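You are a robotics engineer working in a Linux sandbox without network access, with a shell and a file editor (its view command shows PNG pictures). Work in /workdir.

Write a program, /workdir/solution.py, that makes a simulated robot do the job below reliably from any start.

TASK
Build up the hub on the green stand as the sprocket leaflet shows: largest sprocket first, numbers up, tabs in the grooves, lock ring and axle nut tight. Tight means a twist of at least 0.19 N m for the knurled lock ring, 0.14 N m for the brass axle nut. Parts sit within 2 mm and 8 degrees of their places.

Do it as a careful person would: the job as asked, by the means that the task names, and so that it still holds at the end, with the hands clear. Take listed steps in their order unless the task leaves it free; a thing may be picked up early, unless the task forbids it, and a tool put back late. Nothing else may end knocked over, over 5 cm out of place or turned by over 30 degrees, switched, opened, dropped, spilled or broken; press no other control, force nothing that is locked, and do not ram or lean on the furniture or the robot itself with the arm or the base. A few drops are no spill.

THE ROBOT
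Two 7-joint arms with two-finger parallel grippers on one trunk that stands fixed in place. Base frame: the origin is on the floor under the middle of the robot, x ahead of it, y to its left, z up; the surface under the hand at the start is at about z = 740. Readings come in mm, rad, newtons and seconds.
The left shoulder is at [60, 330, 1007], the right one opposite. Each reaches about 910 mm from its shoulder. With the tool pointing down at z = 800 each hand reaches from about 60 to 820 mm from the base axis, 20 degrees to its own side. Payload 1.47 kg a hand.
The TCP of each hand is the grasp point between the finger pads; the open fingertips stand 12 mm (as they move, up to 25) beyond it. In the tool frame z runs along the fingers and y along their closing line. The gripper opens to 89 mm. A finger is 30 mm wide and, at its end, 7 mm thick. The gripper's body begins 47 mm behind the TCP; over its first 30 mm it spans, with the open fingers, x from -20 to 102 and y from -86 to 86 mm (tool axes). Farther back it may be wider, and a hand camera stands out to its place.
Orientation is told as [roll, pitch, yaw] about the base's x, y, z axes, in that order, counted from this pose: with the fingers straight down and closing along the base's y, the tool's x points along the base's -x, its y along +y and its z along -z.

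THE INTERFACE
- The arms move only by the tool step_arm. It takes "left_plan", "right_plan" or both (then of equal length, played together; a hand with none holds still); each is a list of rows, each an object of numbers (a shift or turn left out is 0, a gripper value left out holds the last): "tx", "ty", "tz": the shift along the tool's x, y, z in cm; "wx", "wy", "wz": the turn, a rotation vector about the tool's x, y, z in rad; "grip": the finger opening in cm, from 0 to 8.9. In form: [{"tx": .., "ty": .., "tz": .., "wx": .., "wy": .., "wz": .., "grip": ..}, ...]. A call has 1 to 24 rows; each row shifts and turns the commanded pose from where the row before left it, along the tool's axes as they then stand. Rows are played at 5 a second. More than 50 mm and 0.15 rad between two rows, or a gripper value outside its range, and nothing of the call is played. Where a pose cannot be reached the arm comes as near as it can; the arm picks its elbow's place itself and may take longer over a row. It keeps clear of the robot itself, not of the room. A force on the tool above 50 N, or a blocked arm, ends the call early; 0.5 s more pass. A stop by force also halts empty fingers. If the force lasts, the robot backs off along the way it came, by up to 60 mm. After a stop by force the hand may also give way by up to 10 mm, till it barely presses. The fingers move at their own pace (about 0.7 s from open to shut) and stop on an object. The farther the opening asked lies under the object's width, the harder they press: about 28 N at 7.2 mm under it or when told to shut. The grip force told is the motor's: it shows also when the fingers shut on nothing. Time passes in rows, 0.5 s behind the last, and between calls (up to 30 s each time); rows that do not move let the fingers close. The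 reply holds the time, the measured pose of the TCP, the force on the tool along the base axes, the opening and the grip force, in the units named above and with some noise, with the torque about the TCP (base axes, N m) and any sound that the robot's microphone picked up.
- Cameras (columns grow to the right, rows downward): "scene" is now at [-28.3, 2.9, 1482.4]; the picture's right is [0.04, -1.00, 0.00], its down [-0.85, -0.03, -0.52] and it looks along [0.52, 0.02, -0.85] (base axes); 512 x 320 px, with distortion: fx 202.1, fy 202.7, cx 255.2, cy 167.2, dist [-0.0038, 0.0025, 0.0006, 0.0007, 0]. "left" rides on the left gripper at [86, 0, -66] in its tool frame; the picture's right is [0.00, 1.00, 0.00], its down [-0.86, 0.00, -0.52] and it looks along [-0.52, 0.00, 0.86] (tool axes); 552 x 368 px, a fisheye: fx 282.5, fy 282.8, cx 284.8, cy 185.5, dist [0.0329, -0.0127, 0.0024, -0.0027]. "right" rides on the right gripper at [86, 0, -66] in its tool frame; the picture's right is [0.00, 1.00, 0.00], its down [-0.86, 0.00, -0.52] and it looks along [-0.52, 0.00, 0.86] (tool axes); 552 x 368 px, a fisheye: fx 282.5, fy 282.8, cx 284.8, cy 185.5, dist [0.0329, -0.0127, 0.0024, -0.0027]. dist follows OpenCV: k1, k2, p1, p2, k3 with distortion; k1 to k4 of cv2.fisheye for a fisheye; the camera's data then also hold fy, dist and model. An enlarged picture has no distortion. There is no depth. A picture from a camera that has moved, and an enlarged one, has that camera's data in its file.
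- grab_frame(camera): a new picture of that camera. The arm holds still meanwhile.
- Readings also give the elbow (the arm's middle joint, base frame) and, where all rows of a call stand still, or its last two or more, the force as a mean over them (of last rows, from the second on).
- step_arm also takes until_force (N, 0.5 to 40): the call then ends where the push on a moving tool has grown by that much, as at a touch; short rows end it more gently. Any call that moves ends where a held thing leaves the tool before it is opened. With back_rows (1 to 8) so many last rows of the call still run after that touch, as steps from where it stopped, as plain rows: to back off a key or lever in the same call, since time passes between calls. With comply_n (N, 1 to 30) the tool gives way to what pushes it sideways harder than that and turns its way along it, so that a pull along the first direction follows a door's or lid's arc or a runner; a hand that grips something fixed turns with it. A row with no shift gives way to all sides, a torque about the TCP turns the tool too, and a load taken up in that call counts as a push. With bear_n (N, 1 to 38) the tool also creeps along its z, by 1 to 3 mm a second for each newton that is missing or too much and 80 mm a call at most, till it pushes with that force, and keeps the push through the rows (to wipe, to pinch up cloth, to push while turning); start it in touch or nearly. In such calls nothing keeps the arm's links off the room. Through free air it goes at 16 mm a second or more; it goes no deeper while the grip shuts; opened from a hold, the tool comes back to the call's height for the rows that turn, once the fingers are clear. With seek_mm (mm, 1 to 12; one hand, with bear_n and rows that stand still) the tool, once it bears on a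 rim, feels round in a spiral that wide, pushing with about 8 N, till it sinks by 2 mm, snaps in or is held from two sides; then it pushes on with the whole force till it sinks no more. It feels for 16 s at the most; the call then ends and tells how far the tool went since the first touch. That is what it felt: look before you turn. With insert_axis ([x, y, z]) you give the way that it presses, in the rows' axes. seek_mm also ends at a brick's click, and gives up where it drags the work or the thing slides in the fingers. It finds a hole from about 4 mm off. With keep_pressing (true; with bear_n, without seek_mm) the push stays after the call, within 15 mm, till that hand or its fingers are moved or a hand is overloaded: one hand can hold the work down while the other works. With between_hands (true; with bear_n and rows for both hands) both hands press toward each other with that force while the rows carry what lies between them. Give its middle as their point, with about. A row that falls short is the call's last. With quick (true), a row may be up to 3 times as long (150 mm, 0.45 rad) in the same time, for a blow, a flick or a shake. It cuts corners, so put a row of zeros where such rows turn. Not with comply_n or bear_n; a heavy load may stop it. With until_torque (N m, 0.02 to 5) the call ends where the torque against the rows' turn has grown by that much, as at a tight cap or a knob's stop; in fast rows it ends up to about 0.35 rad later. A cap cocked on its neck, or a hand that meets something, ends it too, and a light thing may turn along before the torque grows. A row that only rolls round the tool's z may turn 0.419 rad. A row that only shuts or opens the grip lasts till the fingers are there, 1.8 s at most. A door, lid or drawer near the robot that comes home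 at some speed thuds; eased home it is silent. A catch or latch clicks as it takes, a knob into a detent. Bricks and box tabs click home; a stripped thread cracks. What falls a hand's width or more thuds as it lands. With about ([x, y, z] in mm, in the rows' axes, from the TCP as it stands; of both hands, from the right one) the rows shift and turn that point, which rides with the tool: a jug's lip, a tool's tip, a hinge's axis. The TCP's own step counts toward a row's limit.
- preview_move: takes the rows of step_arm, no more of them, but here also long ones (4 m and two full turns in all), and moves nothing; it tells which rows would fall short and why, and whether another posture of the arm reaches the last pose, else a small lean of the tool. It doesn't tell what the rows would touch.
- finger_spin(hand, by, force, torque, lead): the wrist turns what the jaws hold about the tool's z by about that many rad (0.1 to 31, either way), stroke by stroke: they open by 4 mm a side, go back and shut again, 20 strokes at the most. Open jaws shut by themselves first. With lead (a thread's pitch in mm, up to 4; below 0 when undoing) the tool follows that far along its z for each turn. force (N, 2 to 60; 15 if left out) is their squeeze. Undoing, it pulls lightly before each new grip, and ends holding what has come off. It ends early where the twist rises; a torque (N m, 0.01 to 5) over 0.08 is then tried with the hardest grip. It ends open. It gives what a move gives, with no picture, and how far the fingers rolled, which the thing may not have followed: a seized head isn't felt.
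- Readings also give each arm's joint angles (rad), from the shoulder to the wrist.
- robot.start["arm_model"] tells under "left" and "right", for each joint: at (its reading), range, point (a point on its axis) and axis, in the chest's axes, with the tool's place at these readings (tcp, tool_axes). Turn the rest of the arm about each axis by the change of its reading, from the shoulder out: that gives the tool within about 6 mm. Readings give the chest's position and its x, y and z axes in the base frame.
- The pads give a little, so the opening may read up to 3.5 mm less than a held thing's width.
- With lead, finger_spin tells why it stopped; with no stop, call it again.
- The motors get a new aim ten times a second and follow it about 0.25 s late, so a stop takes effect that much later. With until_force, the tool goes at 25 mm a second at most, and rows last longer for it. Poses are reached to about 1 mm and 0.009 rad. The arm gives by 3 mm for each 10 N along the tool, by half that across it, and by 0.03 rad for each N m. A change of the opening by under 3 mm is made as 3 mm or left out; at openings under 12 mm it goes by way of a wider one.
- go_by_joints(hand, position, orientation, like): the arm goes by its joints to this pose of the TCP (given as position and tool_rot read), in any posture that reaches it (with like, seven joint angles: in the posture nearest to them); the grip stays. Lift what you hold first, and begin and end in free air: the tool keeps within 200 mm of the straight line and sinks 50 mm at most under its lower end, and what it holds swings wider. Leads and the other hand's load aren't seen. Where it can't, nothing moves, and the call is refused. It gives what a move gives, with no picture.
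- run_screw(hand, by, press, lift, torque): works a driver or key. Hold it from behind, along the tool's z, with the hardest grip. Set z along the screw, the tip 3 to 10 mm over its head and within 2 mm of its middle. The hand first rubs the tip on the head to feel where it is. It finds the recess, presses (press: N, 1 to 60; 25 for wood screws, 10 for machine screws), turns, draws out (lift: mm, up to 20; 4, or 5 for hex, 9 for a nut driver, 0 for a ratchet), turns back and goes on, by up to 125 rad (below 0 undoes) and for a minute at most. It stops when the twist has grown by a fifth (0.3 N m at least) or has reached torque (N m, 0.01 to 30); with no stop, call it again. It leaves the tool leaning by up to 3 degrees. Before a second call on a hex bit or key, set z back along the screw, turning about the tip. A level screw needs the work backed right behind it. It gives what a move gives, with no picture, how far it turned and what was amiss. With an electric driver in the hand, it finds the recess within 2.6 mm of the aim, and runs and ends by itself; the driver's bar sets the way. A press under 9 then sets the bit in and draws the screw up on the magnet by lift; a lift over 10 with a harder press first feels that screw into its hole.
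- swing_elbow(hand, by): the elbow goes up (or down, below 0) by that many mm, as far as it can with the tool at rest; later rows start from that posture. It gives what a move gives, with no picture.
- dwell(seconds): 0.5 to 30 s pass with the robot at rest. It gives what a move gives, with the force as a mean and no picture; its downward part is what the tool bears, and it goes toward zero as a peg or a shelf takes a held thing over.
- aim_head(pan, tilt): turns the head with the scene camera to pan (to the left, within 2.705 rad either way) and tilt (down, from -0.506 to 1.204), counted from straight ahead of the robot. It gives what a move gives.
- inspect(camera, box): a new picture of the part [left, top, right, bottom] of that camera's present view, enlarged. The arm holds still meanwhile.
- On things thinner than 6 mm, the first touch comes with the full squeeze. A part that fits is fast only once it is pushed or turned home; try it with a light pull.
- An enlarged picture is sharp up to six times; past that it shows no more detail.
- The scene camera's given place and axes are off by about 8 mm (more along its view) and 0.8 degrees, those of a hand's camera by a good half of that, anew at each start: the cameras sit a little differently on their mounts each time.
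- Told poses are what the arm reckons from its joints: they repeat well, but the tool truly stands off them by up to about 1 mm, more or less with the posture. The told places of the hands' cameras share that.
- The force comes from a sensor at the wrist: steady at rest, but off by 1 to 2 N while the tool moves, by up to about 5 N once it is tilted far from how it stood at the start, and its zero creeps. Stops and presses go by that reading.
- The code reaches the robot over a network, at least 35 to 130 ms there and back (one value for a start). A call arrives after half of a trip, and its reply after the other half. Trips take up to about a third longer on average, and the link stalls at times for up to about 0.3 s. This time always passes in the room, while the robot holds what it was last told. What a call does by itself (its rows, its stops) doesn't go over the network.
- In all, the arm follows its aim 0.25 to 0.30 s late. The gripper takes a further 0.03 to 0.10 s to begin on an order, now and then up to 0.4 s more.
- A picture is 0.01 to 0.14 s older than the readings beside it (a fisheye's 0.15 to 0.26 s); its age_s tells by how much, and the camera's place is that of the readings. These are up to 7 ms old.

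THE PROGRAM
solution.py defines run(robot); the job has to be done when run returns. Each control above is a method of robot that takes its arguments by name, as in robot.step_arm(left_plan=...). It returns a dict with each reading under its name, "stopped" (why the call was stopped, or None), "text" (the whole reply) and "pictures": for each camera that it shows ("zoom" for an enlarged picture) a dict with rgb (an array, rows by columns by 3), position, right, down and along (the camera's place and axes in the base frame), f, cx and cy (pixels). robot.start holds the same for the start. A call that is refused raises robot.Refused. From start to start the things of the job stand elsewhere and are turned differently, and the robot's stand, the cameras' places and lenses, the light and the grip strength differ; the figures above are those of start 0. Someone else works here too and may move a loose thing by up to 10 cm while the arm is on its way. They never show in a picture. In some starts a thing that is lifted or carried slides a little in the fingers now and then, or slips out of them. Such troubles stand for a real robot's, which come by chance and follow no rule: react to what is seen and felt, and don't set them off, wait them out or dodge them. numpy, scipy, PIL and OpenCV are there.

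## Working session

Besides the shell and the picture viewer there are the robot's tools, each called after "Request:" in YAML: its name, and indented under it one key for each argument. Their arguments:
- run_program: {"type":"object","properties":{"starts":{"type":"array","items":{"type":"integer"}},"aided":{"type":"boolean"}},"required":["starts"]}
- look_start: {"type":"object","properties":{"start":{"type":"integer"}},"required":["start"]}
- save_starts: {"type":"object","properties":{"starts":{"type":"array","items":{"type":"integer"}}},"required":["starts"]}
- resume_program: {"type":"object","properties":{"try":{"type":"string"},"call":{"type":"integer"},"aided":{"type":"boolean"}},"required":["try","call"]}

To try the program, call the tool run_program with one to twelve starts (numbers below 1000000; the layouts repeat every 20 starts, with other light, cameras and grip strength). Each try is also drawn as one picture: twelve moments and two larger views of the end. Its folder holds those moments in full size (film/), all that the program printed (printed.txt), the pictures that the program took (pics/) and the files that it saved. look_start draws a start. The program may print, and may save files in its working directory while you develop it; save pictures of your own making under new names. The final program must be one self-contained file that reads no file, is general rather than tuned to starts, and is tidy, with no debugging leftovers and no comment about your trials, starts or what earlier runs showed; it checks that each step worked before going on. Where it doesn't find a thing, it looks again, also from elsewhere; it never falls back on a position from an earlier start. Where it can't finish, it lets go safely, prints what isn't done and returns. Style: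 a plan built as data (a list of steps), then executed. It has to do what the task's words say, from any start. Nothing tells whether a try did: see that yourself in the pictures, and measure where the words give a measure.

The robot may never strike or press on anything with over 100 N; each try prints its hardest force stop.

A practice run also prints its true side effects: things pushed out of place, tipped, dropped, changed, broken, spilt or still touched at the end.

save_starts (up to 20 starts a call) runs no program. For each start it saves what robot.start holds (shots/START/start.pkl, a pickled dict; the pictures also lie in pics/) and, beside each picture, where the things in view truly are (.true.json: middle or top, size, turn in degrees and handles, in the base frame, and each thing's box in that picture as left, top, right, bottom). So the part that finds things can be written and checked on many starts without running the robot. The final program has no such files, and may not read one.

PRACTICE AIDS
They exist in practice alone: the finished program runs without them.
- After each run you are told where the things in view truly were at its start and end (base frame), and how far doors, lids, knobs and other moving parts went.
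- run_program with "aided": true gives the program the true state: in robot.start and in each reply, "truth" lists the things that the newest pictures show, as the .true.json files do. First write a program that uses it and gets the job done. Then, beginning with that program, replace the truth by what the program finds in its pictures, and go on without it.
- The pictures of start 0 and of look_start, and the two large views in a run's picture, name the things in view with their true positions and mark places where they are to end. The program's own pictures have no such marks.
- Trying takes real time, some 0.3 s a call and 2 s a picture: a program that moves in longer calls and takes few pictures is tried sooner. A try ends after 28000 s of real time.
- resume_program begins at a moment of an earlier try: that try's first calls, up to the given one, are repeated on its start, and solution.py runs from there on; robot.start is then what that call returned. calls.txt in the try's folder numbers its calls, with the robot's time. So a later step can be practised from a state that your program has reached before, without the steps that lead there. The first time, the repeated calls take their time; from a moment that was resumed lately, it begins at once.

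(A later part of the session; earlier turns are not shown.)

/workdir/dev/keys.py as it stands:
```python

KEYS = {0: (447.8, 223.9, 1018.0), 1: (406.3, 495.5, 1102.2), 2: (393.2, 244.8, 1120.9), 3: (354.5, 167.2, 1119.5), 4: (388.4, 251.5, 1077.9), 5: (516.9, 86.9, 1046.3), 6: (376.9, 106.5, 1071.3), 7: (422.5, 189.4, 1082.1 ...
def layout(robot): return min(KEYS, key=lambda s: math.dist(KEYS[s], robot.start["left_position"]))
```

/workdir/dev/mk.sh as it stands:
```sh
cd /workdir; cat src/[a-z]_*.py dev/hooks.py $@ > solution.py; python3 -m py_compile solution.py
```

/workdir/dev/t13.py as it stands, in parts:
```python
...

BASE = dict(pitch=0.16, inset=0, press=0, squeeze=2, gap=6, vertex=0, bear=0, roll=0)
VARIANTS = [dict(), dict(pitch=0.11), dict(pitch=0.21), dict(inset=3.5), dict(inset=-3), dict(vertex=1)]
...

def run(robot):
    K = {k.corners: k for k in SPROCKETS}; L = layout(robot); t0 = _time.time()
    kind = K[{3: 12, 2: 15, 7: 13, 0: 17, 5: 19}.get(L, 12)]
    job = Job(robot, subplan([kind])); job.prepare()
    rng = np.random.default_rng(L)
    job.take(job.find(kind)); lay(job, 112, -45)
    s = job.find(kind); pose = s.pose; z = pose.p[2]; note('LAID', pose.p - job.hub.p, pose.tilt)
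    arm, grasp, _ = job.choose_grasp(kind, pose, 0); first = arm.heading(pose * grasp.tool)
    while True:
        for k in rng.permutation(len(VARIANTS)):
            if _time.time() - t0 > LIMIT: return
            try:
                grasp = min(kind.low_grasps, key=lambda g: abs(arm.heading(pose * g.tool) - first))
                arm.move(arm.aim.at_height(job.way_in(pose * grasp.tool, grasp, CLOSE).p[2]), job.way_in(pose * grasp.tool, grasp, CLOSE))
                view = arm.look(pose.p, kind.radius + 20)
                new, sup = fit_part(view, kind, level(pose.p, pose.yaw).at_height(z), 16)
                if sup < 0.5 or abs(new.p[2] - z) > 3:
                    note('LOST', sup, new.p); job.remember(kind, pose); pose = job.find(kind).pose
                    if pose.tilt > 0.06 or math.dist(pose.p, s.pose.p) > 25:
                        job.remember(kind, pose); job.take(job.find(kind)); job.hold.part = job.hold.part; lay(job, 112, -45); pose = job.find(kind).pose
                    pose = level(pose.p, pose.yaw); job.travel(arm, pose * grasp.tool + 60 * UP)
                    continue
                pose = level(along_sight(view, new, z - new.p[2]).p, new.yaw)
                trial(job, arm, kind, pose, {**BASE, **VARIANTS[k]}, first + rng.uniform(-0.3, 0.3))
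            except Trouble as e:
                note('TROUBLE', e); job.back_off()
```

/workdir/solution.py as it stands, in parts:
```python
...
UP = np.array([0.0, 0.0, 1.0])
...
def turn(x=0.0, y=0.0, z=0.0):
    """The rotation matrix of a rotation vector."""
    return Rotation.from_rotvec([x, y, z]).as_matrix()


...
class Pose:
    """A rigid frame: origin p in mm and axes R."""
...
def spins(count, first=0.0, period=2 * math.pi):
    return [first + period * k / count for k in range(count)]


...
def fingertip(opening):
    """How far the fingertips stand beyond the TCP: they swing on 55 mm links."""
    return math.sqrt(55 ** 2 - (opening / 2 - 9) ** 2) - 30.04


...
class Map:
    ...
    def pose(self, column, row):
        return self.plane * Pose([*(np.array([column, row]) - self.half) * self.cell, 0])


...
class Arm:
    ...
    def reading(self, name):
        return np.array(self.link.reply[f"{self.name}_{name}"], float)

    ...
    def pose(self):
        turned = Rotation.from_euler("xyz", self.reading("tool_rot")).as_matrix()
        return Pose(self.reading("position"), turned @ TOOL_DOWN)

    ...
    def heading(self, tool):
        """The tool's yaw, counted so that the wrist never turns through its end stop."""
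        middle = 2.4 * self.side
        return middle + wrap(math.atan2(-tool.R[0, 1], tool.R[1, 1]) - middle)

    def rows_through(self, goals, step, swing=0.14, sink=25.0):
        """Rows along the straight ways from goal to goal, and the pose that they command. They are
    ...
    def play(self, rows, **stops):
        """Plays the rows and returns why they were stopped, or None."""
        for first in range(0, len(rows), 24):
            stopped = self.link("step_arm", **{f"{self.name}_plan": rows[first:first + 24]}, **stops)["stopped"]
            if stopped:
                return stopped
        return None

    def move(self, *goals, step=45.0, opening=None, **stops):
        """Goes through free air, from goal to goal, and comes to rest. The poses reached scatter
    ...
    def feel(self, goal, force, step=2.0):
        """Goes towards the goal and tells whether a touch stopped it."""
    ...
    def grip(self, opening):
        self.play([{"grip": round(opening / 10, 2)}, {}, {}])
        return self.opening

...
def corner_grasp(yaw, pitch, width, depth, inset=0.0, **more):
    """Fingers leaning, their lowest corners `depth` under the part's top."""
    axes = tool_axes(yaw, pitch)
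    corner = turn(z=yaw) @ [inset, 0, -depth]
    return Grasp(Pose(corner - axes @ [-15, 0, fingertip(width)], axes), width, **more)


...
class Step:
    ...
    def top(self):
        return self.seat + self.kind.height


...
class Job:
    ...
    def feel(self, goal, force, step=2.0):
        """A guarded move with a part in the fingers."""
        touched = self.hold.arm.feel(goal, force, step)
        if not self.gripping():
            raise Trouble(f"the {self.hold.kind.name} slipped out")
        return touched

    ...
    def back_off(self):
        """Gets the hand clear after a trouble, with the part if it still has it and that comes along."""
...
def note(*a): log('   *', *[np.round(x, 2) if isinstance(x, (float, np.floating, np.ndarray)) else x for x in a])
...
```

```bash
cd /workdir; for s in 403 2 7 0; do grep "LAID\|LOST\|TROUBLE" runs/048_start$s/log.txt | cut -c1-150 | head -12; grep EXP runs/048_start$s/log.txt | cut -c9-150 | sort -s -t'}' -k1,1 | head -40; done
```

```text
   * LAID [ 110.72  -43.87 -123.01] 0.0
   * LOST 0.39 [594.19 -84.72 751.22]
   * LOST 0.27 [642.81 -98.02 751.1 ]
   * TROUBLE the 12-tooth sprocket is nowhere to be seen within reach
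 12 {} held 0 [-1.9   0.   -0.   -0.29 -1.96  0.1   2.9   0.7  -0.12]
 12 {} held 2 [-2.13 -0.1   0.2  -0.06  0.44 19.    1.4   2.   -0.06  0.44 18.7 ]
 12 {} held 0 [-2.17 -0.1  -0.2  -0.82 -1.66  0.1   3.    1.7  -1.23]
 12 {} held 1 [-1.75 -0.2   0.   -0.68  0.44 17.9   0.8   2.1  -0.07 -1.96  0.1 ]
 12 {} held 0 [-2.27 -0.1  -0.2  -0.66 -1.96  0.1   3.1   1.6  -1.02]
 12 {} held 0 [-1.96  0.1   0.3  -0.45  0.44 17.3   1.1   1.9  -0.91 -1.96  0.1 ]
 12 {'inset': -3} held 0 [-2.23  0.4   0.   -0.34 -1.36  2.1   1.5   2.4  -0.18 -2.36  0.  ]
 12 {'inset': -3} held 0 [-1.93  0.3   0.   -0.14 -2.36  0.1   3.   -0.6  -0.13]
 12 {'inset': -3} held 0 [-1.98 -0.1   0.2  -0.51 -2.36  0.1   3.4   1.2  -0.91]
 12 {'inset': -3} held 0 [-2.09 -0.1  -0.2  -0.84 -1.66  0.1   1.6   2.2   0.15]
 12 {'inset': -3} held 0 [-2.12  0.3  -0.3  -0.39 -1.66  1.3   1.1   2.1  -0.21]
 12 {'inset': -3} held 0 [-1.23 -0.5   0.39 -0.65 -1.66  0.9   0.5   1.4  -0.25]
 12 {'inset': 3.5} held 0 [-2.07  0.2   0.   -0.49 -1.96  0.    3.3   0.5  -0.6 ]
 12 {'inset': 3.5} held 0 [-2.03 -0.3   0.   -0.23 -1.96  0.6   2.2   3.2  -1.39]
 12 {'inset': 3.5} held 0 [-2.04  0.1  -0.2  -0.46 -1.66  0.1   2.7   1.2  -0.07]
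 12 {'inset': 3.5} held 0 [-2.14 -0.1  -0.2  -0.78 -2.36  0.1   3.2   1.1  -0.26]
 12 {'inset': 3.5} held 0 [-2.2   0.5   0.   -0.23 -2.36  0.4   3.4   0.8  -0.94]
 12 {'inset': 3.5} held 0 [ 2.03 -0.6  -0.2  -0.55 -1.66  0.1   0.   -0.5  -0.64]
 12 {'pitch': 0.11} held 0 [-1.89  0.3   0.2  -0.3   0.44 19.1   1.1   2.   -0.19 -1.66  0.6 ]
 12 {'pitch': 0.11} held 2 [-1.96 -0.2   0.   -0.78  0.44 18.1   1.1   1.9  -0.44  0.44 18.  ]
 12 {'pitch': 0.11} held 2 [-2.17  0.3  -0.4  -0.61  0.44 19.6   1.2   2.2  -0.3   0.44 18.7 ]
 12 {'pitch': 0.11} held 0 [-2.04  0.2  -0.3  -0.91 -2.36  0.    3.4  -0.5  -0.99]
 12 {'pitch': 0.11} held 1 [-1.88  0.    0.2  -0.83  0.44 17.1   0.8   2.5  -0.55  0.44 17.2 ]
 12 {'pitch': 0.21} held 1 [-1.82  0.4  -0.    0.12  0.44 18.2   0.9   2.2   0.59 -1.96  0.1 ]
 12 {'pitch': 0.21} held 2 [-2.03 -0.1   0.   -0.18  0.44 17.4   1.1   2.2   0.06  0.44 17.1 ]
 12 {'pitch': 0.21} held 0 [-2.11  0.1  -0.2  -0.96 -1.96  0.1   3.3   1.1  -0.62]
 12 {'pitch': 0.21} held 1 [-1.92 -0.1  -0.39 -0.7   0.44 17.3   0.9   1.8  -1.24 -1.96  0.1 ]
 12 {'pitch': 0.21} held 0 [-1.96 -0.1   0.   -0.64  0.44 18.1   1.    1.8  -0.57 -2.36  0.1 ]
 12 {'vertex': 1} held 0 [-2.11  0.2   0.2   0.1  -1.07  1.1   1.1   2.3   0.68]
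 12 {'vertex': 1} held 0 [-2.09 -0.1   0.   -0.06 -1.07  1.5   1.1   2.2   0.04]
 12 {'vertex': 1} held 0 [-2.03  0.2   0.2  -0.34 -1.47  0.5   2.4   2.9  -1.41]
 12 {'vertex': 1} held 0 [-2.03  0.1  -0.2  -0.58 -1.07  2.    1.1   2.   -0.88]
 12 {'vertex': 1} held 0 [-2.14  0.1  -0.2  -0.23 -1.47  0.6   2.2   3.   -1.68]
   * LAID [ 110.93  -43.65 -122.78] 0.0
   * LOST 0.1 [551.87 -22.83 751.47]
 15 {} held 0 [-1.91  0.6   0.   -0.45 -2.69  0.4   3.7   1.2  -0.29]
 15 {} held 0 [-1.99  0.2  -0.    0.   -0.99  0.    3.3   1.4  -0.84]
 15 {} held 0 [-1.81  0.    0.2   0.2  -2.19  0.4   3.4   1.3  -0.14]
 15 {} held 0 [-2.08  0.1  -0.2   0.25  0.21 18.5   1.8   4.2  -1.22 -1.69  0.1 ]
 15 {} held 0 [-2.08 -0.3   0.    0.25 -1.49  0.    3.    1.5   0.89]
 15 {} held 0 [-1.83 -0.1   0.   -0.31  0.21 16.9   1.5   4.    0.45 -2.19  0.  ]
 15 {} held 0 [-1.93 -0.3  -0.2  -0.15 -0.29 16.5   1.6   3.6  -0.32 -2.69  0.1 ]
 15 {'inset': -3} held 0 [-2.09  0.3   0.   -0.41 -0.99  2.6   1.8   2.7  -0.77 -2.69  0.1 ]
 15 {'inset': -3} held 2 [-1.99  0.1  -0.1  -0.08 -1.49  2.1   1.8   2.9   0.53 -1.49  2.4 ]
 15 {'inset': -3} held 0 [-1.94  0.3   0.1  -0.   -2.19  0.1   3.6   1.3   0.42]
 15 {'inset': -3} held 0 [-2.03  0.    0.2   0.24 -1.69  0.    3.1   1.    0.68]
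 15 {'inset': -3} held 0 [-2.06  0.    0.    0.1  -0.99  1.7   1.9   1.7   0.18]
 15 {'inset': -3} held 0 [-1.98 -0.2   0.   -0.21 -0.49  2.4   1.8   0.5  -0.25 -2.19  0.  ]
 15 {'inset': -3} held 0 [-1.92 -0.1  -0.1  -0.08 -0.99  1.8   1.7   3.2  -0.16]
 15 {'inset': 3.5} held 0 [-1.88 -0.2   0.3  -0.27 -2.19  1.    2.8   4.4   1.17]
 15 {'inset': 3.5} held 0 [-2.02  0.1   0.2  -0.46 -1.69  0.1   2.9   1.4  -0.61]
 15 {'inset': 3.5} held 0 [-2.   -0.1  -0.2  -0.41 -2.19  0.1   3.3   1.3  -0.3 ]
 15 {'inset': 3.5} held 0 [-1.66 -0.2  -0.39 -0.14 -1.49  1.1   2.6   3.8   1.32]
 15 {'inset': 3.5} held 0 [ 3.42 -0.7  -0.   -0.2  -1.69  0.   -0.3  -0.4  -0.06]
 15 {'inset': 3.5} held 0 [-1.99 -0.5   0.    0.3  -7.49  0.1   5.1   1.9  -0.12]
 15 {'pitch': 0.11} held 0 [-1.8   0.3  -0.4  -0.12 -1.69  0.    3.4   1.7  -0.42]
 15 {'pitch': 0.11} held 0 [-1.95  0.3   0.    0.03 -2.19  0.4   3.1   1.8  -0.05]
 15 {'pitch': 0.11} held 2 [-1.93  0.   -0.2  -0.3   0.21 18.6   1.5   3.6   1.06  0.21 18.3 ]
 15 {'pitch': 0.11} held 0 [-1.97 -0.2   0.2   0.12  0.21 18.5   1.6   3.1   0.22 -1.69  0.2 ]
 15 {'pitch': 0.11} held 0 [-1.8   0.2  -0.2   0.06 -0.29 17.9   1.6   4.1   0.52 -2.19  0.1 ]
 15 {'pitch': 0.11} held 0 [-2.   -0.1  -0.3   0.07  0.71 19.    1.9   3.4  -0.91 -2.69  0.1 ]
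 15 {'pitch': 0.11} held 0 [-2.   -0.1  -0.2  -0.16  0.71 17.1   1.5   2.2   0.35 -2.69  0.  ]
 15 {'pitch': 0.21} held 0 [-1.73  0.4   0.   -0.26 -2.69  0.    3.3   1.9   0.62]
 15 {'pitch': 0.21} held 2 [-2.    0.3   0.   -0.35  0.21 17.4   1.8   2.1  -0.44  0.21 17.5 ]
 15 {'pitch': 0.21} held 1 [-1.99  0.1   0.2  -0.27  0.21 16.4   1.5   3.9  -1.14 -1.69  0.1 ]
 15 {'pitch': 0.21} held 0 [-1.93  0.    0.    0.24 -0.29 17.8   1.7   2.5   0.45 -1.69  0.1 ]
 15 {'pitch': 0.21} held 0 [-1.98  0.2   0.    0.16  0.21 17.5   1.7   3.7   0.06 -2.19  0.  ]
 15 {'pitch': 0.21} held 0 [-2.    0.2   0.2   0.43  0.21 16.3   1.9   3.2  -0.42 -3.39  0.  ]
 15 {'pitch': 0.21} held 0 [-2.12  0.2   0.1   0.28  0.21 16.6   1.8   3.    1.53 -1.69  0.  ]
 15 {'vertex': 1} held 0 [-2.08  0.7   0.   -0.2  -1.48  1.3   1.9   3.4  -0.73]
 15 {'vertex': 1} held 0 [-1.85  0.2   0.   -0.27 -1.48  0.6   1.5   2.8  -0.28]
 15 {'vertex': 1} held 0 [-1.89  0.2  -0.4  -0.2  -1.98  0.    2.5   1.6  -0.1 ]
 15 {'vertex': 1} held 0 [-1.98  0.    0.    0.69 -1.48  0.4   1.7   2.4   0.26]
 15 {'vertex': 1} held 0 [-2.16  0.2   0.2   0.29 -1.48  0.    1.9   3.4   0.67]
 15 {'vertex': 1} held 0 [-2.03  0.1   0.2   0.18 -1.48  0.8   2.    0.8   0.51]
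   * LAID [ 111.57  -46.77 -115.91] 0.26
   * LOST 0.27 [527.6  -54.18 755.98]
   * TROUBLE the part slipped out of the right hand
   * LOST 0.43 [525.12 -49.13 755.08]
   * TROUBLE the fingers did not close on the 13-tooth sprocket as they should
   * TROUBLE the right arm did not get there: it fell short
   * LOST 0.38 [525.58 -47.96 756.49]
   * TROUBLE the fingers did not close on the 13-tooth sprocket as they should
   * LOST 0.38 [524.44 -46.53 756.54]
   * TROUBLE the fingers did not close on the 13-tooth sprocket as they should
   * TROUBLE the right arm did not get there: it fell short
   * TROUBLE the right arm did not get there: it fell short
   * LAID [ 112.22  -43.89 -123.46] 0.0
 17 {} held 0 [-1.86  0.4   0.   -0.48 -2.1   0.5   3.4   1.5  -0.9 ]
 17 {} held 1 [-1.83  3.5   0.    0.07  0.3  17.8   0.2   5.   -0.76 -2.4   0.1 ]
 17 {} held 0 [-2.35  0.3  -0.   -0.32 -2.1   0.6   4.    1.8  -0.18]
 17 {} held 0 [-1.98  0.5  -0.2  -1.07  7.5   0.7   1.    2.1   0.01]
 17 {} held 0 [-1.9   0.2  -0.3  -0.35 -1.3   0.    2.8   1.7  -0.54]
 17 {} held 0 [-2.4   0.5  -0.2  -0.66  0.3  17.5   2.3   4.7  -1.61 -1.3   0.1 ]
 17 {} held 0 [-2.16  0.6  -0.2  -0.75 -1.8   0.4   3.7   0.3  -1.24]
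 17 {'inset': -3} held 0 [-2.07  0.5   0.   -1.01 -1.3   2.5   2.7   4.7  -0.95 -2.4   0.  ]
 17 {'inset': -3} held 0 [-2.06  0.6   0.   -0.36 -1.3   2.5   2.    3.9  -0.97 -2.4   0.1 ]
 17 {'inset': -3} held 0 [-1.99  0.4  -0.3  -0.88 -9.3   0.    6.1   2.7  -0.22]
 17 {'inset': -3} held 0 [-1.96  0.7   0.   -0.95 -1.    2.8   1.9   2.8  -1.39 -2.4   0.1 ]
 17 {'inset': -3} held 0 [-1.93  0.5   0.   -0.81 -1.    2.1   2.3   4.1  -0.82 -2.4   0.  ]
 17 {'inset': -3} held 0 [-1.99  0.7  -0.2  -0.56 -1.    3.    2.    1.4  -1.37 -2.4   0.  ]
 17 {'inset': -3} held 0 [-2.13  0.4   0.   -0.17 -1.3   1.4   2.2   0.8  -0.64]
 17 {'inset': 3.5} held 0 [-2.06  0.8   0.1  -0.15 -2.1   0.    3.3   1.4  -0.05]
 17 {'inset': 3.5} held 0 [-1.99  0.3   0.   -0.17 -2.1   0.1   3.6   1.9  -0.98]
 17 {'inset': 3.5} held 0 [-2.    0.2  -0.2  -0.86 -2.1   0.3   3.4   2.1  -0.47]
 17 {'inset': 3.5} held 0 [-2.06  0.7   0.1   0.01 -0.2   4.6   2.    3.8  -2.04 -2.4   0.1 ]
 17 {'inset': 3.5} held 0 [-1.92  0.9   0.2  -0.02 -5.6   5.4   4.5   6.   -2.22]
 17 {'inset': 3.5} held 0 [-1.96  0.5  -0.   -0.05 -0.2  16.5   2.    3.6  -1.51 -1.8   0.  ]
 17 {'inset': 3.5} held 0 [-1.98  0.1  -0.2  -0.53 -1.8   0.1   2.9   1.8  -0.4 ]
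 17 {'inset': 3.5} held 0 [-1.98  0.1  -0.    0.17 -0.5  16.6   2.4   4.5  -3.29 -2.4   0.  ]
 17 {'pitch': 0.11} held 0 [-1.9   0.6   0.   -0.25 -1.8   0.5   2.7   1.7   0.21]
 17 {'pitch': 0.11} held 0 [-2.1   0.9  -0.1  -0.73 -2.4   0.5   3.4   1.3  -0.72]
 17 {'pitch': 0.11} held 0 [-2.05  0.6   0.   -0.31  0.3  17.9   2.1   2.4   0.34 -2.1   0.  ]
 17 {'pitch': 0.11} held 0 [-1.8   0.1  -0.3  -0.28 -0.2  16.2   2.    4.5  -1.7  -2.1   0.2 ]
 17 {'pitch': 0.11} held 0 [-2.07  0.1   0.2  -0.22  0.3  17.1   2.3   4.7  -0.31 -2.1   0.1 ]
 17 {'pitch': 0.11} held 0 [-2.01  0.6   0.   -0.84  0.3  16.9   1.9   2.7   0.94 -2.1   0.  ]
 17 {'pitch': 0.11} held 0 [-2.05  0.6  -0.2  -0.79 -0.5  17.4   2.7   5.5   1.33 -1.8   0.  ]
 17 {'pitch': 0.11} held 0 [-2.18  0.2   0.   -0.03 -0.2  18.5   2.4   3.4  -0.24 -2.1   0.  ]
 17 {'pitch': 0.21} held 0 [-1.91  0.4  -0.   -0.34 -2.1   0.4   3.4   2.1   0.54]
 17 {'pitch': 0.21} held 1 [-1.99  0.1   0.   -0.77  0.3  16.9   2.    4.4  -0.42 -2.1   0.  ]
 17 {'pitch': 0.21} held 0 [-2.32  0.3   0.   -0.99 -2.1   0.2   3.8   1.8  -0.27]
 17 {'pitch': 0.21} held 0 [-2.13  0.5   0.   -0.99  0.3  16.7   2.3   3.3  -1.07 -1.8   0.  ]
 17 {'pitch': 0.21} held 0 [-2.11  0.5  -0.2  -0.22  0.3  17.8   2.    4.6  -0.32 -2.1   0.1 ]
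 17 {'pitch': 0.21} held 0 [-1.75  0.5   0.39 -0.36 -0.2  17.1   2.    4.1   0.58 -2.1   0.  ]
 17 {'pitch': 0.21} held 0 [-2.31  0.   -0.2  -0.1  -0.5  17.6   2.5   4.   -0.69 -2.4   0.1 ]
 17 {'pitch': 0.21} held 0 [-0.97 -0.3   0.   -1.18 -0.2  17.6   2.3   6.   -0.74 -1.    0.2 ]
 17 {'vertex': 1} held 0 [-2.05  0.5   0.    0.   -1.62  1.5   1.9   3.2  -0.71]
 17 {'vertex': 1} held 0 [-2.23  0.3   0.   -0.49 -2.42  0.4   3.6   1.7  -0.86]
```

```bash
cd /workdir; python3 - <<'E'
s=open('dev/t13.py').read()
a=s.index("BASE = dict"); b=s.index("def run(robot)")
s=s[:a]+'''BASE = dict(pitch=0.0, inset=15, to=30, start=0)
VARIANTS = [dict(to=10), dict(to=18), dict(pitch=0.16, inset=12, to=18), dict(pitch=0.45, inset=2, to=28, start=8), dict(pitch=0.8, inset=0, to=28, start=8), dict(pitch=0.8, inset=0, to=23, start=8)]
LIMIT = 9 * 60

def trial(job, arm, kind, pose, v, heading):
    grasps = [corner_grasp(yaw, v['pitch'], v['start'], 4, v['inset']) for yaw in spins(6)]
    grasp = min(grasps, key=lambda g: abs(arm.heading(pose * g.tool) - heading))
    tool = pose * grasp.tool
    arm.move(tool + 12 * UP, opening=v['start']); arm.grip(v['start'])
    arm.feel(tool + -2 * UP, 2.5, step=1.5); top = arm.aim
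    z0 = arm.pose.p[2]
    out = [arm.pose([-15, 0, fingertip(arm.opening)])[2] - pose.p[2], arm.reading("wrist_force")[2]]
    arm.play([{}] * 3, bear_n=3) if False else None
    rows, arm.aim = arm.rows_through([top + -1.0 * UP], 2); arm.play(rows + [{}, {}])
    arm.grip(v['to']); w = arm.opening
    out += [w, float(arm.reading("finger_force")), arm.pose.p[2] - z0, arm.reading("wrist_force")[2]]
    arm.aim = Pose(arm.pose.p, top.R); held = 0
    if w < v['to'] - 1:
        rows, arm.aim = arm.rows_through([top + 8 * UP], 4); up = top + 20 * UP
        more, arm.aim = arm.rows_through([up], 8); st = arm.play(rows + more + [{}] * 2)
        if abs(arm.opening - w) < 0.9:
            held = 1
            sway = [up * Pose([0, 10 * s, 0], turn(0.05 * s, 0.05 * s, 0.15 * s)) for s in (1, -1, 1, -1, 1, -1)] + [up]
            rows, arm.aim = arm.rows_through(sway, 10); st = arm.play(rows + [{}] * 2)
            if abs(arm.opening - w) < 0.9: held = 2
        out += [arm.opening, float(arm.reading("finger_force"))]
        arm.aim = Pose(arm.pose.p, top.R)
        if held == 2: arm.feel(top + 1.5 * UP, 3, step=4)
    arm.aim = arm.pose; rows, arm.aim = arm.rows_through([arm.aim + 10 * UP], 5); arm.play([{"grip": v['start'] / 10}] + rows + [{}] * 2); arm.aim, arm.rests = arm.pose, 1
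    arm.grip(80)
    note('EXP', kind.name[:2], {k: x for k, x in v.items() if x != BASE[k]}, 'held', held, np.array(out))

'''+s[b:]
s=s.replace("note('TROUBLE', e); job.back_off()","note('TROUBLE', e); job.back_off()\n                if isinstance(e, Missing): return")
open('dev/t14.py','w').write(s)
E
sh dev/mk.sh dev/keys.py dev/t14.py; python3 -m py_compile solution.py; grep -n "def fingertip" -A8 src/*.py; grep -n "def finger_" -A22 src/b_shapes.py | head -60; grep -n "def sprocket_shape" -A22 src/b_shapes.py
```

```text
src/a_head.py:98:def fingertip(opening):
src/a_head.py-99-    """How far the fingertips stand beyond the TCP: they swing on 55 mm links."""
src/a_head.py-100-    return math.sqrt(55 ** 2 - (opening / 2 - 9) ** 2) - 30.04
src/a_head.py-101-
37:def finger_shape(opening):
38-    """The outline of both fingers as the hand's camera sees it, in the tool frame."""
39-    lines = [[(15, 6.96, -11), (15, 6.96, -4)], [(14.3, 5.3, -0.9), (14.3, 2, -0.9)],
40-             [(11, -0.03, -0.68), (-10, -0.03, -0.68)], [(-15.18, -0.07, -5), (-15.18, -0.07, -32)],
41-             [(6.85, 13.96, -26), (6.85, 13.96, -12)], [(6.85, 12.5, -10.59), (6.85, 9.5, -10.59)]]
42-    points, tangents = joined(*[path(np.add(line, [0, opening / 2, fingertip(opening)]), 0.5) for line in lines])
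43-    edges = joined((points, tangents), (points * [1, -1, 1], tangents * [1, -1, 1]))
44-    return lambda eye: edges
45-
46-
47-def backwards(edges):
48-    return edges[0], -edges[1]
49-
50-
51-def sides(eye, radius, low, high):
52-    """The two outlines of an upright cylinder."""
53-    towards, spread = math.atan2(eye[1], eye[0]), math.acos(radius / max(radius, math.hypot(*eye[:2])))
54-    angles = towards - spread, towards + spread
55-    return joined(*[path([polar(radius, a, low), polar(radius, a, high)]) for a in angles])
56-
57-
58-def unhidden(shape, columns, pose=Pose()):
59-    """The shape of a thing at this pose, less what upright tubes (inner, outer, low, high) on the z axis hide."""
94:def sprocket_shape(teeth):
95-    """A sprocket with its number and a tab towards -x and a tooth towards -y."""
96-    pitch, half, tab = pitch_radius(teeth), math.pi / teeth, 0.167
97-    flank = [(pitch + 2.25, 0.83, 0), polar(pitch - 3.27, half - 2.07 / pitch), polar(pitch - 4.05, half)]
98-    tooth = path([np.multiply(q, [1, -1, 1]) for q in flank[::-1]] + flank)
99-    third = joined(path([polar(17.5, -tab), polar(15.6, -tab), polar(15.6, tab), polar(17.5, tab)], 0.6),
100-                   arc(17.5, 0, tab, 2 * math.pi / 3 - tab))
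101-    edges = [repeated(tooth, teeth, -math.pi / 2), backwards(repeated(third, 3, math.pi))]
102-    if teeth >= 19:
103-        edges.append(windows(23.43, pitch - 10.7, math.radians(15.73), math.pi / 6))
104-    return plate(joined(*edges), 1.9)
105-
106-
107-def guard_shape():
108-    return plate(joined(arc(61.5), backwards(arc(17.45)), windows(27.8, 51.7, math.radians(17.8), 0)), 1.9)
109-
110-
111-def ring_shape(outer, inner, height):
112-    spacing = min(1.0, outer / 16)
113-    flat = plate(arc(outer, spacing=spacing), height, arc(inner, spacing=spacing))
114-    return lambda eye: joined(flat(eye), sides(eye, outer, -height, 0)) if height > 5 else flat(eye)
115-
116-
```

Request:
run_program:
  starts: [0,2]
  aided: true

```text
start 0: the program ran to its end; ended at 299 s after 190 calls; force stops 0; side effects: none; picture: runs/049_start0/film.png
truly, at the start (base frame, mm): spoke guard middle [518.0, 270.0, 762.0], turned -90.0 degrees; twenty-eight-tooth sprocket middle [522.0, 120.0, 762.0], turned -90.0 degrees; spacer ring middle [302.0, 181.0, 760.0], turned -90.0 degrees; twenty-four-tooth sprocket middle [525.0, -340.0, 762.0], turned -90.0 degrees; spacer ring middle [308.0, 111.0, 760.0], turned -90.0 degrees; twenty-one-tooth sprocket middle [360.0, 265.0, 762.0], turned -90.0 degrees; spacer ring middle [308.0, 41.0, 760.0], turned -90.0 degrees; nineteen-tooth sprocket middle [535.0, -210.0, 762.0], turned -90.0 degrees; spacer ring middle [308.0, -123.0, 760.0], turned -90.0 degrees; seventeen-tooth sprocket middle [395.0, 139.0, 762.0], turned -90.0 degrees; spacer ring middle [315.0, -191.0, 760.0], turned -90.0 degrees; fifteen-tooth sprocket middle [435.0, -191.0, 762.0], turned -90.0 degrees; spacer ring middle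 [318.0, -259.0, 760.0], turned -90.0 degrees; thirteen-tooth sprocket middle [312.0, -41.0, 762.0], turned -90.0 degrees; spacer ring middle [330.0, -327.0, 760.0], turned -90.0 degrees; twelve-tooth sprocket middle [418.0, -286.0, 762.0], turned -90.0 degrees
truly, at the end (base frame, mm): spoke guard middle [518.0, 270.0, 762.0], turned -90.0 degrees; twenty-eight-tooth sprocket middle [522.0, 120.0, 762.0], turned -90.0 degrees; spacer ring middle [302.0, 182.0, 760.0], turned -90.0 degrees; twenty-four-tooth sprocket middle [525.0, -340.0, 762.0], turned -90.0 degrees; spacer ring middle [308.0, 112.0, 760.0], turned -90.0 degrees; twenty-one-tooth sprocket middle [360.0, 265.0, 762.0], turned -90.0 degrees; spacer ring middle [308.0, 42.0, 760.0], turned -90.0 degrees; nineteen-tooth sprocket middle [535.0, -210.0, 762.0], turned -90.0 degrees; spacer ring middle [308.0, -122.0, 760.0], turned -90.0 degrees; seventeen-tooth sprocket middle [550.0, -93.0, 750.0], turned -113.0 degrees; spacer ring middle [315.0, -190.0, 760.0], turned -90.0 degrees; fifteen-tooth sprocket middle [435.0, -191.0, 762.0], turned -90.0 degrees; spacer ring middle [318.0, -258.0, 760.0], turned -90.0 degrees; thirteen-tooth sprocket middle [312.0, -41.0, 762.0], turned -90.0 degrees; spacer ring middle [330.0, -326.0, 760.0], turned -90.0 degrees; twelve-tooth sprocket middle [418.0, -285.0, 762.0], turned -90.0 degrees

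start 2: the program ran to its end; ended at 373 s after 206 calls; force stops 16, the hardest at 134 N; side effects: cs hub is still touched; picture: runs/049_start2/film.png
truly, at the start (base frame, mm): spoke guard middle [518.0, 320.0, 762.0], turned -90.0 degrees; twenty-eight-tooth sprocket middle [522.0, 170.0, 762.0], turned -90.0 degrees; spacer ring middle [302.0, 231.0, 760.0], turned -90.0 degrees; twenty-four-tooth sprocket middle [525.0, -290.0, 762.0], turned -90.0 degrees; spacer ring middle [308.0, 161.0, 760.0], turned -90.0 degrees; twenty-one-tooth sprocket middle [360.0, 315.0, 762.0], turned -90.0 degrees; spacer ring middle [308.0, 91.0, 760.0], turned -90.0 degrees; nineteen-tooth sprocket middle [535.0, -160.0, 762.0], turned -90.0 degrees; spacer ring middle [308.0, -73.0, 760.0], turned -90.0 degrees; seventeen-tooth sprocket middle [395.0, 189.0, 762.0], turned -90.0 degrees; spacer ring middle [315.0, -141.0, 760.0], turned -90.0 degrees; fifteen-tooth sprocket middle [435.0, -141.0, 762.0], turned -90.0 degrees; spacer ring middle [318.0, -209.0, 760.0], turned -90.0 degrees; thirteen-tooth sprocket middle [312.0, 9.0, 762.0], turned -90.0 degrees; spacer ring middle [330.0, -277.0, 760.0], turned -90.0 degrees; twelve-tooth sprocket middle [418.0, -236.0, 762.0], turned -90.0 degrees
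truly, at the end (base frame, mm): spoke guard middle [518.0, 320.0, 762.0], turned -90.0 degrees; twenty-eight-tooth sprocket middle [522.0, 170.0, 762.0], turned -90.0 degrees; spacer ring middle [302.0, 232.0, 760.0], turned -90.0 degrees; twenty-four-tooth sprocket middle [525.0, -290.0, 762.0], turned -90.0 degrees; spacer ring middle [308.0, 162.0, 760.0], turned -90.0 degrees; twenty-one-tooth sprocket middle [360.0, 315.0, 762.0], turned -90.0 degrees; spacer ring middle [308.0, 92.0, 760.0], turned -90.0 degrees; nineteen-tooth sprocket middle [535.0, -160.0, 762.0], turned -90.0 degrees; spacer ring middle [308.0, -72.0, 760.0], turned -90.0 degrees; seventeen-tooth sprocket middle [395.0, 189.0, 762.0], turned -90.0 degrees; spacer ring middle [315.0, -140.0, 760.0], turned -90.0 degrees; fifteen-tooth sprocket middle [536.0, -32.0, 750.0], turned -90.0 degrees; spacer ring middle [318.0, -208.0, 760.0], turned -90.0 degrees; thirteen-tooth sprocket middle [312.0, 9.0, 762.0], turned -90.0 degrees; spacer ring middle [330.0, -276.0, 760.0], turned -90.0 degrees; twelve-tooth sprocket middle [418.0, -235.0, 762.0], turned -90.0 degrees
```

```bash
cd /workdir; for s in 0 2; do grep "LAID\|LOST\|TROUBLE\|EXP" runs/049_start$s/log.txt | cut -c1-170 | head -40; done; grep -n "force\|stopped" runs/049_start2/calls.txt | head -8 | cut -c1-220
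```

```text
   * LAID [ 112.69  -44.37 -123.11] 0.0
   * EXP 17 {'pitch': 0.45, 'inset': 2, 'to': 28, 'start': 8} held 0 [-1.87  0.4  28.    0.2  -0.1   2.4 ]
   * EXP 17 {'pitch': 0.16, 'inset': 12, 'to': 18} held 0 [-1.95  0.3  17.9   0.1   0.4   3.1 ]
   * EXP 17 {'pitch': 0.8, 'inset': 0, 'to': 23, 'start': 8} held 0 [-1.95  0.5  23.2   0.    0.    2.6 ]
   * EXP 17 {'pitch': 0.8, 'inset': 0, 'to': 28, 'start': 8} held 0 [-1.83  0.2  28.    0.   -0.4   1.5 ]
   * EXP 17 {'to': 10} held 0 [-2.13  0.1   9.6   0.1   2.3   6.  ]
   * EXP 17 {'to': 18} held 0 [-2.06  0.7  17.6   0.1   2.8   7.3 ]
   * EXP 17 {'pitch': 0.16, 'inset': 12, 'to': 18} held 0 [-1.9  0.6 17.6  0.1  0.8  2.8]
   * EXP 17 {'to': 18} held 0 [-2.08  0.3  17.6   0.1   2.8   7.  ]
   * EXP 17 {'pitch': 0.45, 'inset': 2, 'to': 28, 'start': 8} held 0 [-1.83  0.6  27.5   0.1  -0.4   2.1 ]
   * EXP 17 {'pitch': 0.8, 'inset': 0, 'to': 23, 'start': 8} held 0 [-1.92  0.2  22.4   0.   -0.2   2.8 ]
   * EXP 17 {'to': 10} held 0 [-1.93  0.6   9.6   0.    2.1   5.9 ]
   * TROUBLE the right arm did not get there: it fell short
   * TROUBLE the right arm did not get there: it fell short
   * EXP 17 {'pitch': 0.16, 'inset': 12, 'to': 18} held 0 [-1.87  0.3  17.9   0.1   0.5   3.3 ]
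   * EXP 17 {'to': 10} held 0 [-2.09  0.7   9.6   0.1   2.    6.5 ]
   * LAID [ 111.45  -44.05 -123.13] 0.0
   * EXP 15 {'pitch': 0.45, 'inset': 2, 'to': 28, 'start': 8} held 0 [-1.46  0.4  27.6   0.1  -0.5   1.5 ]
   * TROUBLE the right arm did not get there: stopped in row 7 (right hand): the force on the tool passed its limit at 50 N (the readings are from after the stop); the co
   * EXP 15 {'pitch': 0.16, 'inset': 12, 'to': 18} held 0 [-1.74  0.5  17.5   0.1   0.9   3.8 ]
   * TROUBLE the right arm did not get there: stopped in row 5 (right hand): the force on the tool passed its limit at 50 N (the readings are from after the stop); the co
   * EXP 15 {'to': 10} held 0 [-1.55 -0.3   9.6   0.1   2.4   6.  ]
   * EXP 15 {'to': 18} held 0 [-1.56  0.2  17.5   0.1   2.9   6.6 ]
   * TROUBLE the right arm did not get there: it fell short
   * TROUBLE the right arm did not get there: stopped in row 5 (right hand): the force on the tool passed its limit at 61 N (the readings are from after the stop); the co
   * TROUBLE the right arm did not get there: stopped in row 6 (right hand): the force on the tool passed its limit at 111 N (the readings are from after the stop); the c
   * TROUBLE the right arm did not get there: stopped in row 6 (right hand): the force on the tool passed its limit at 94 N (the readings are from after the stop); the co
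   * TROUBLE the right arm did not get there: stopped in row 7 (right hand): the force on the tool passed its limit at 113 N (the readings are from after the stop); the c
   * TROUBLE the right arm did not get there: stopped in row 6 (right hand): the force on the tool passed its limit at 99 N (the readings are from after the stop); the co
   * TROUBLE the right arm did not get there: stopped in row 6 (right hand): the force on the tool passed its limit at 90 N (the readings are from after the stop); the co
   * TROUBLE the right arm did not get there: stopped in row 6 (right hand): the force on the tool passed its limit at 93 N (the readings are from after the stop); the co
   * TROUBLE the right arm did not get there: stopped in row 6 (right hand): the force on the tool passed its limit at 90 N (the readings are from after the stop); the co
   * TROUBLE the right arm did not get there: stopped in row 6 (right hand): the force on the tool passed its limit at 91 N (the readings are from after the stop); the co
   * TROUBLE the right arm did not get there: stopped in row 7 (right hand): the force on the tool passed its limit at 116 N (the readings are from after the stop); the c
   * TROUBLE the right arm did not get there: stopped in row 7 (right hand): the force on the tool passed its limit at 50 N (the readings are from after the stop); the co
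   * TROUBLE the right arm did not get there: stopped in row 8 (right hand): the force on the tool passed its limit at 51 N (the readings are from after the stop); the co
   * TROUBLE the right arm did not get there: stopped in row 8 (right hand): the force on the tool passed its limit at 134 N (the readings are from after the stop); the c
   * EXP 15 {'pitch': 0.16, 'inset': 12, 'to': 18} held 0 [-1.88 -0.2  17.5   0.1   0.9   3.4 ]
   * TROUBLE the right arm did not get there: it fell short
   * TROUBLE the right arm did not get there: it fell short
   * TROUBLE the right arm did not get there: stopped in row 5 (right hand): the force on the tool passed its limit at 50 N (the readings are from after the stop); the co
   * EXP 15 {'pitch': 0.45, 'inset': 2, 'to': 28, 'start': 8} held 0 [-1.65 -0.2  28.1   0.1  -0.2   2.2 ]
   * EXP 15 {'to': 10} held 0 [-1.56 -0.4   9.6   0.1   2.2   5.5 ]
   * TROUBLE the right arm did not get there: it fell short
```

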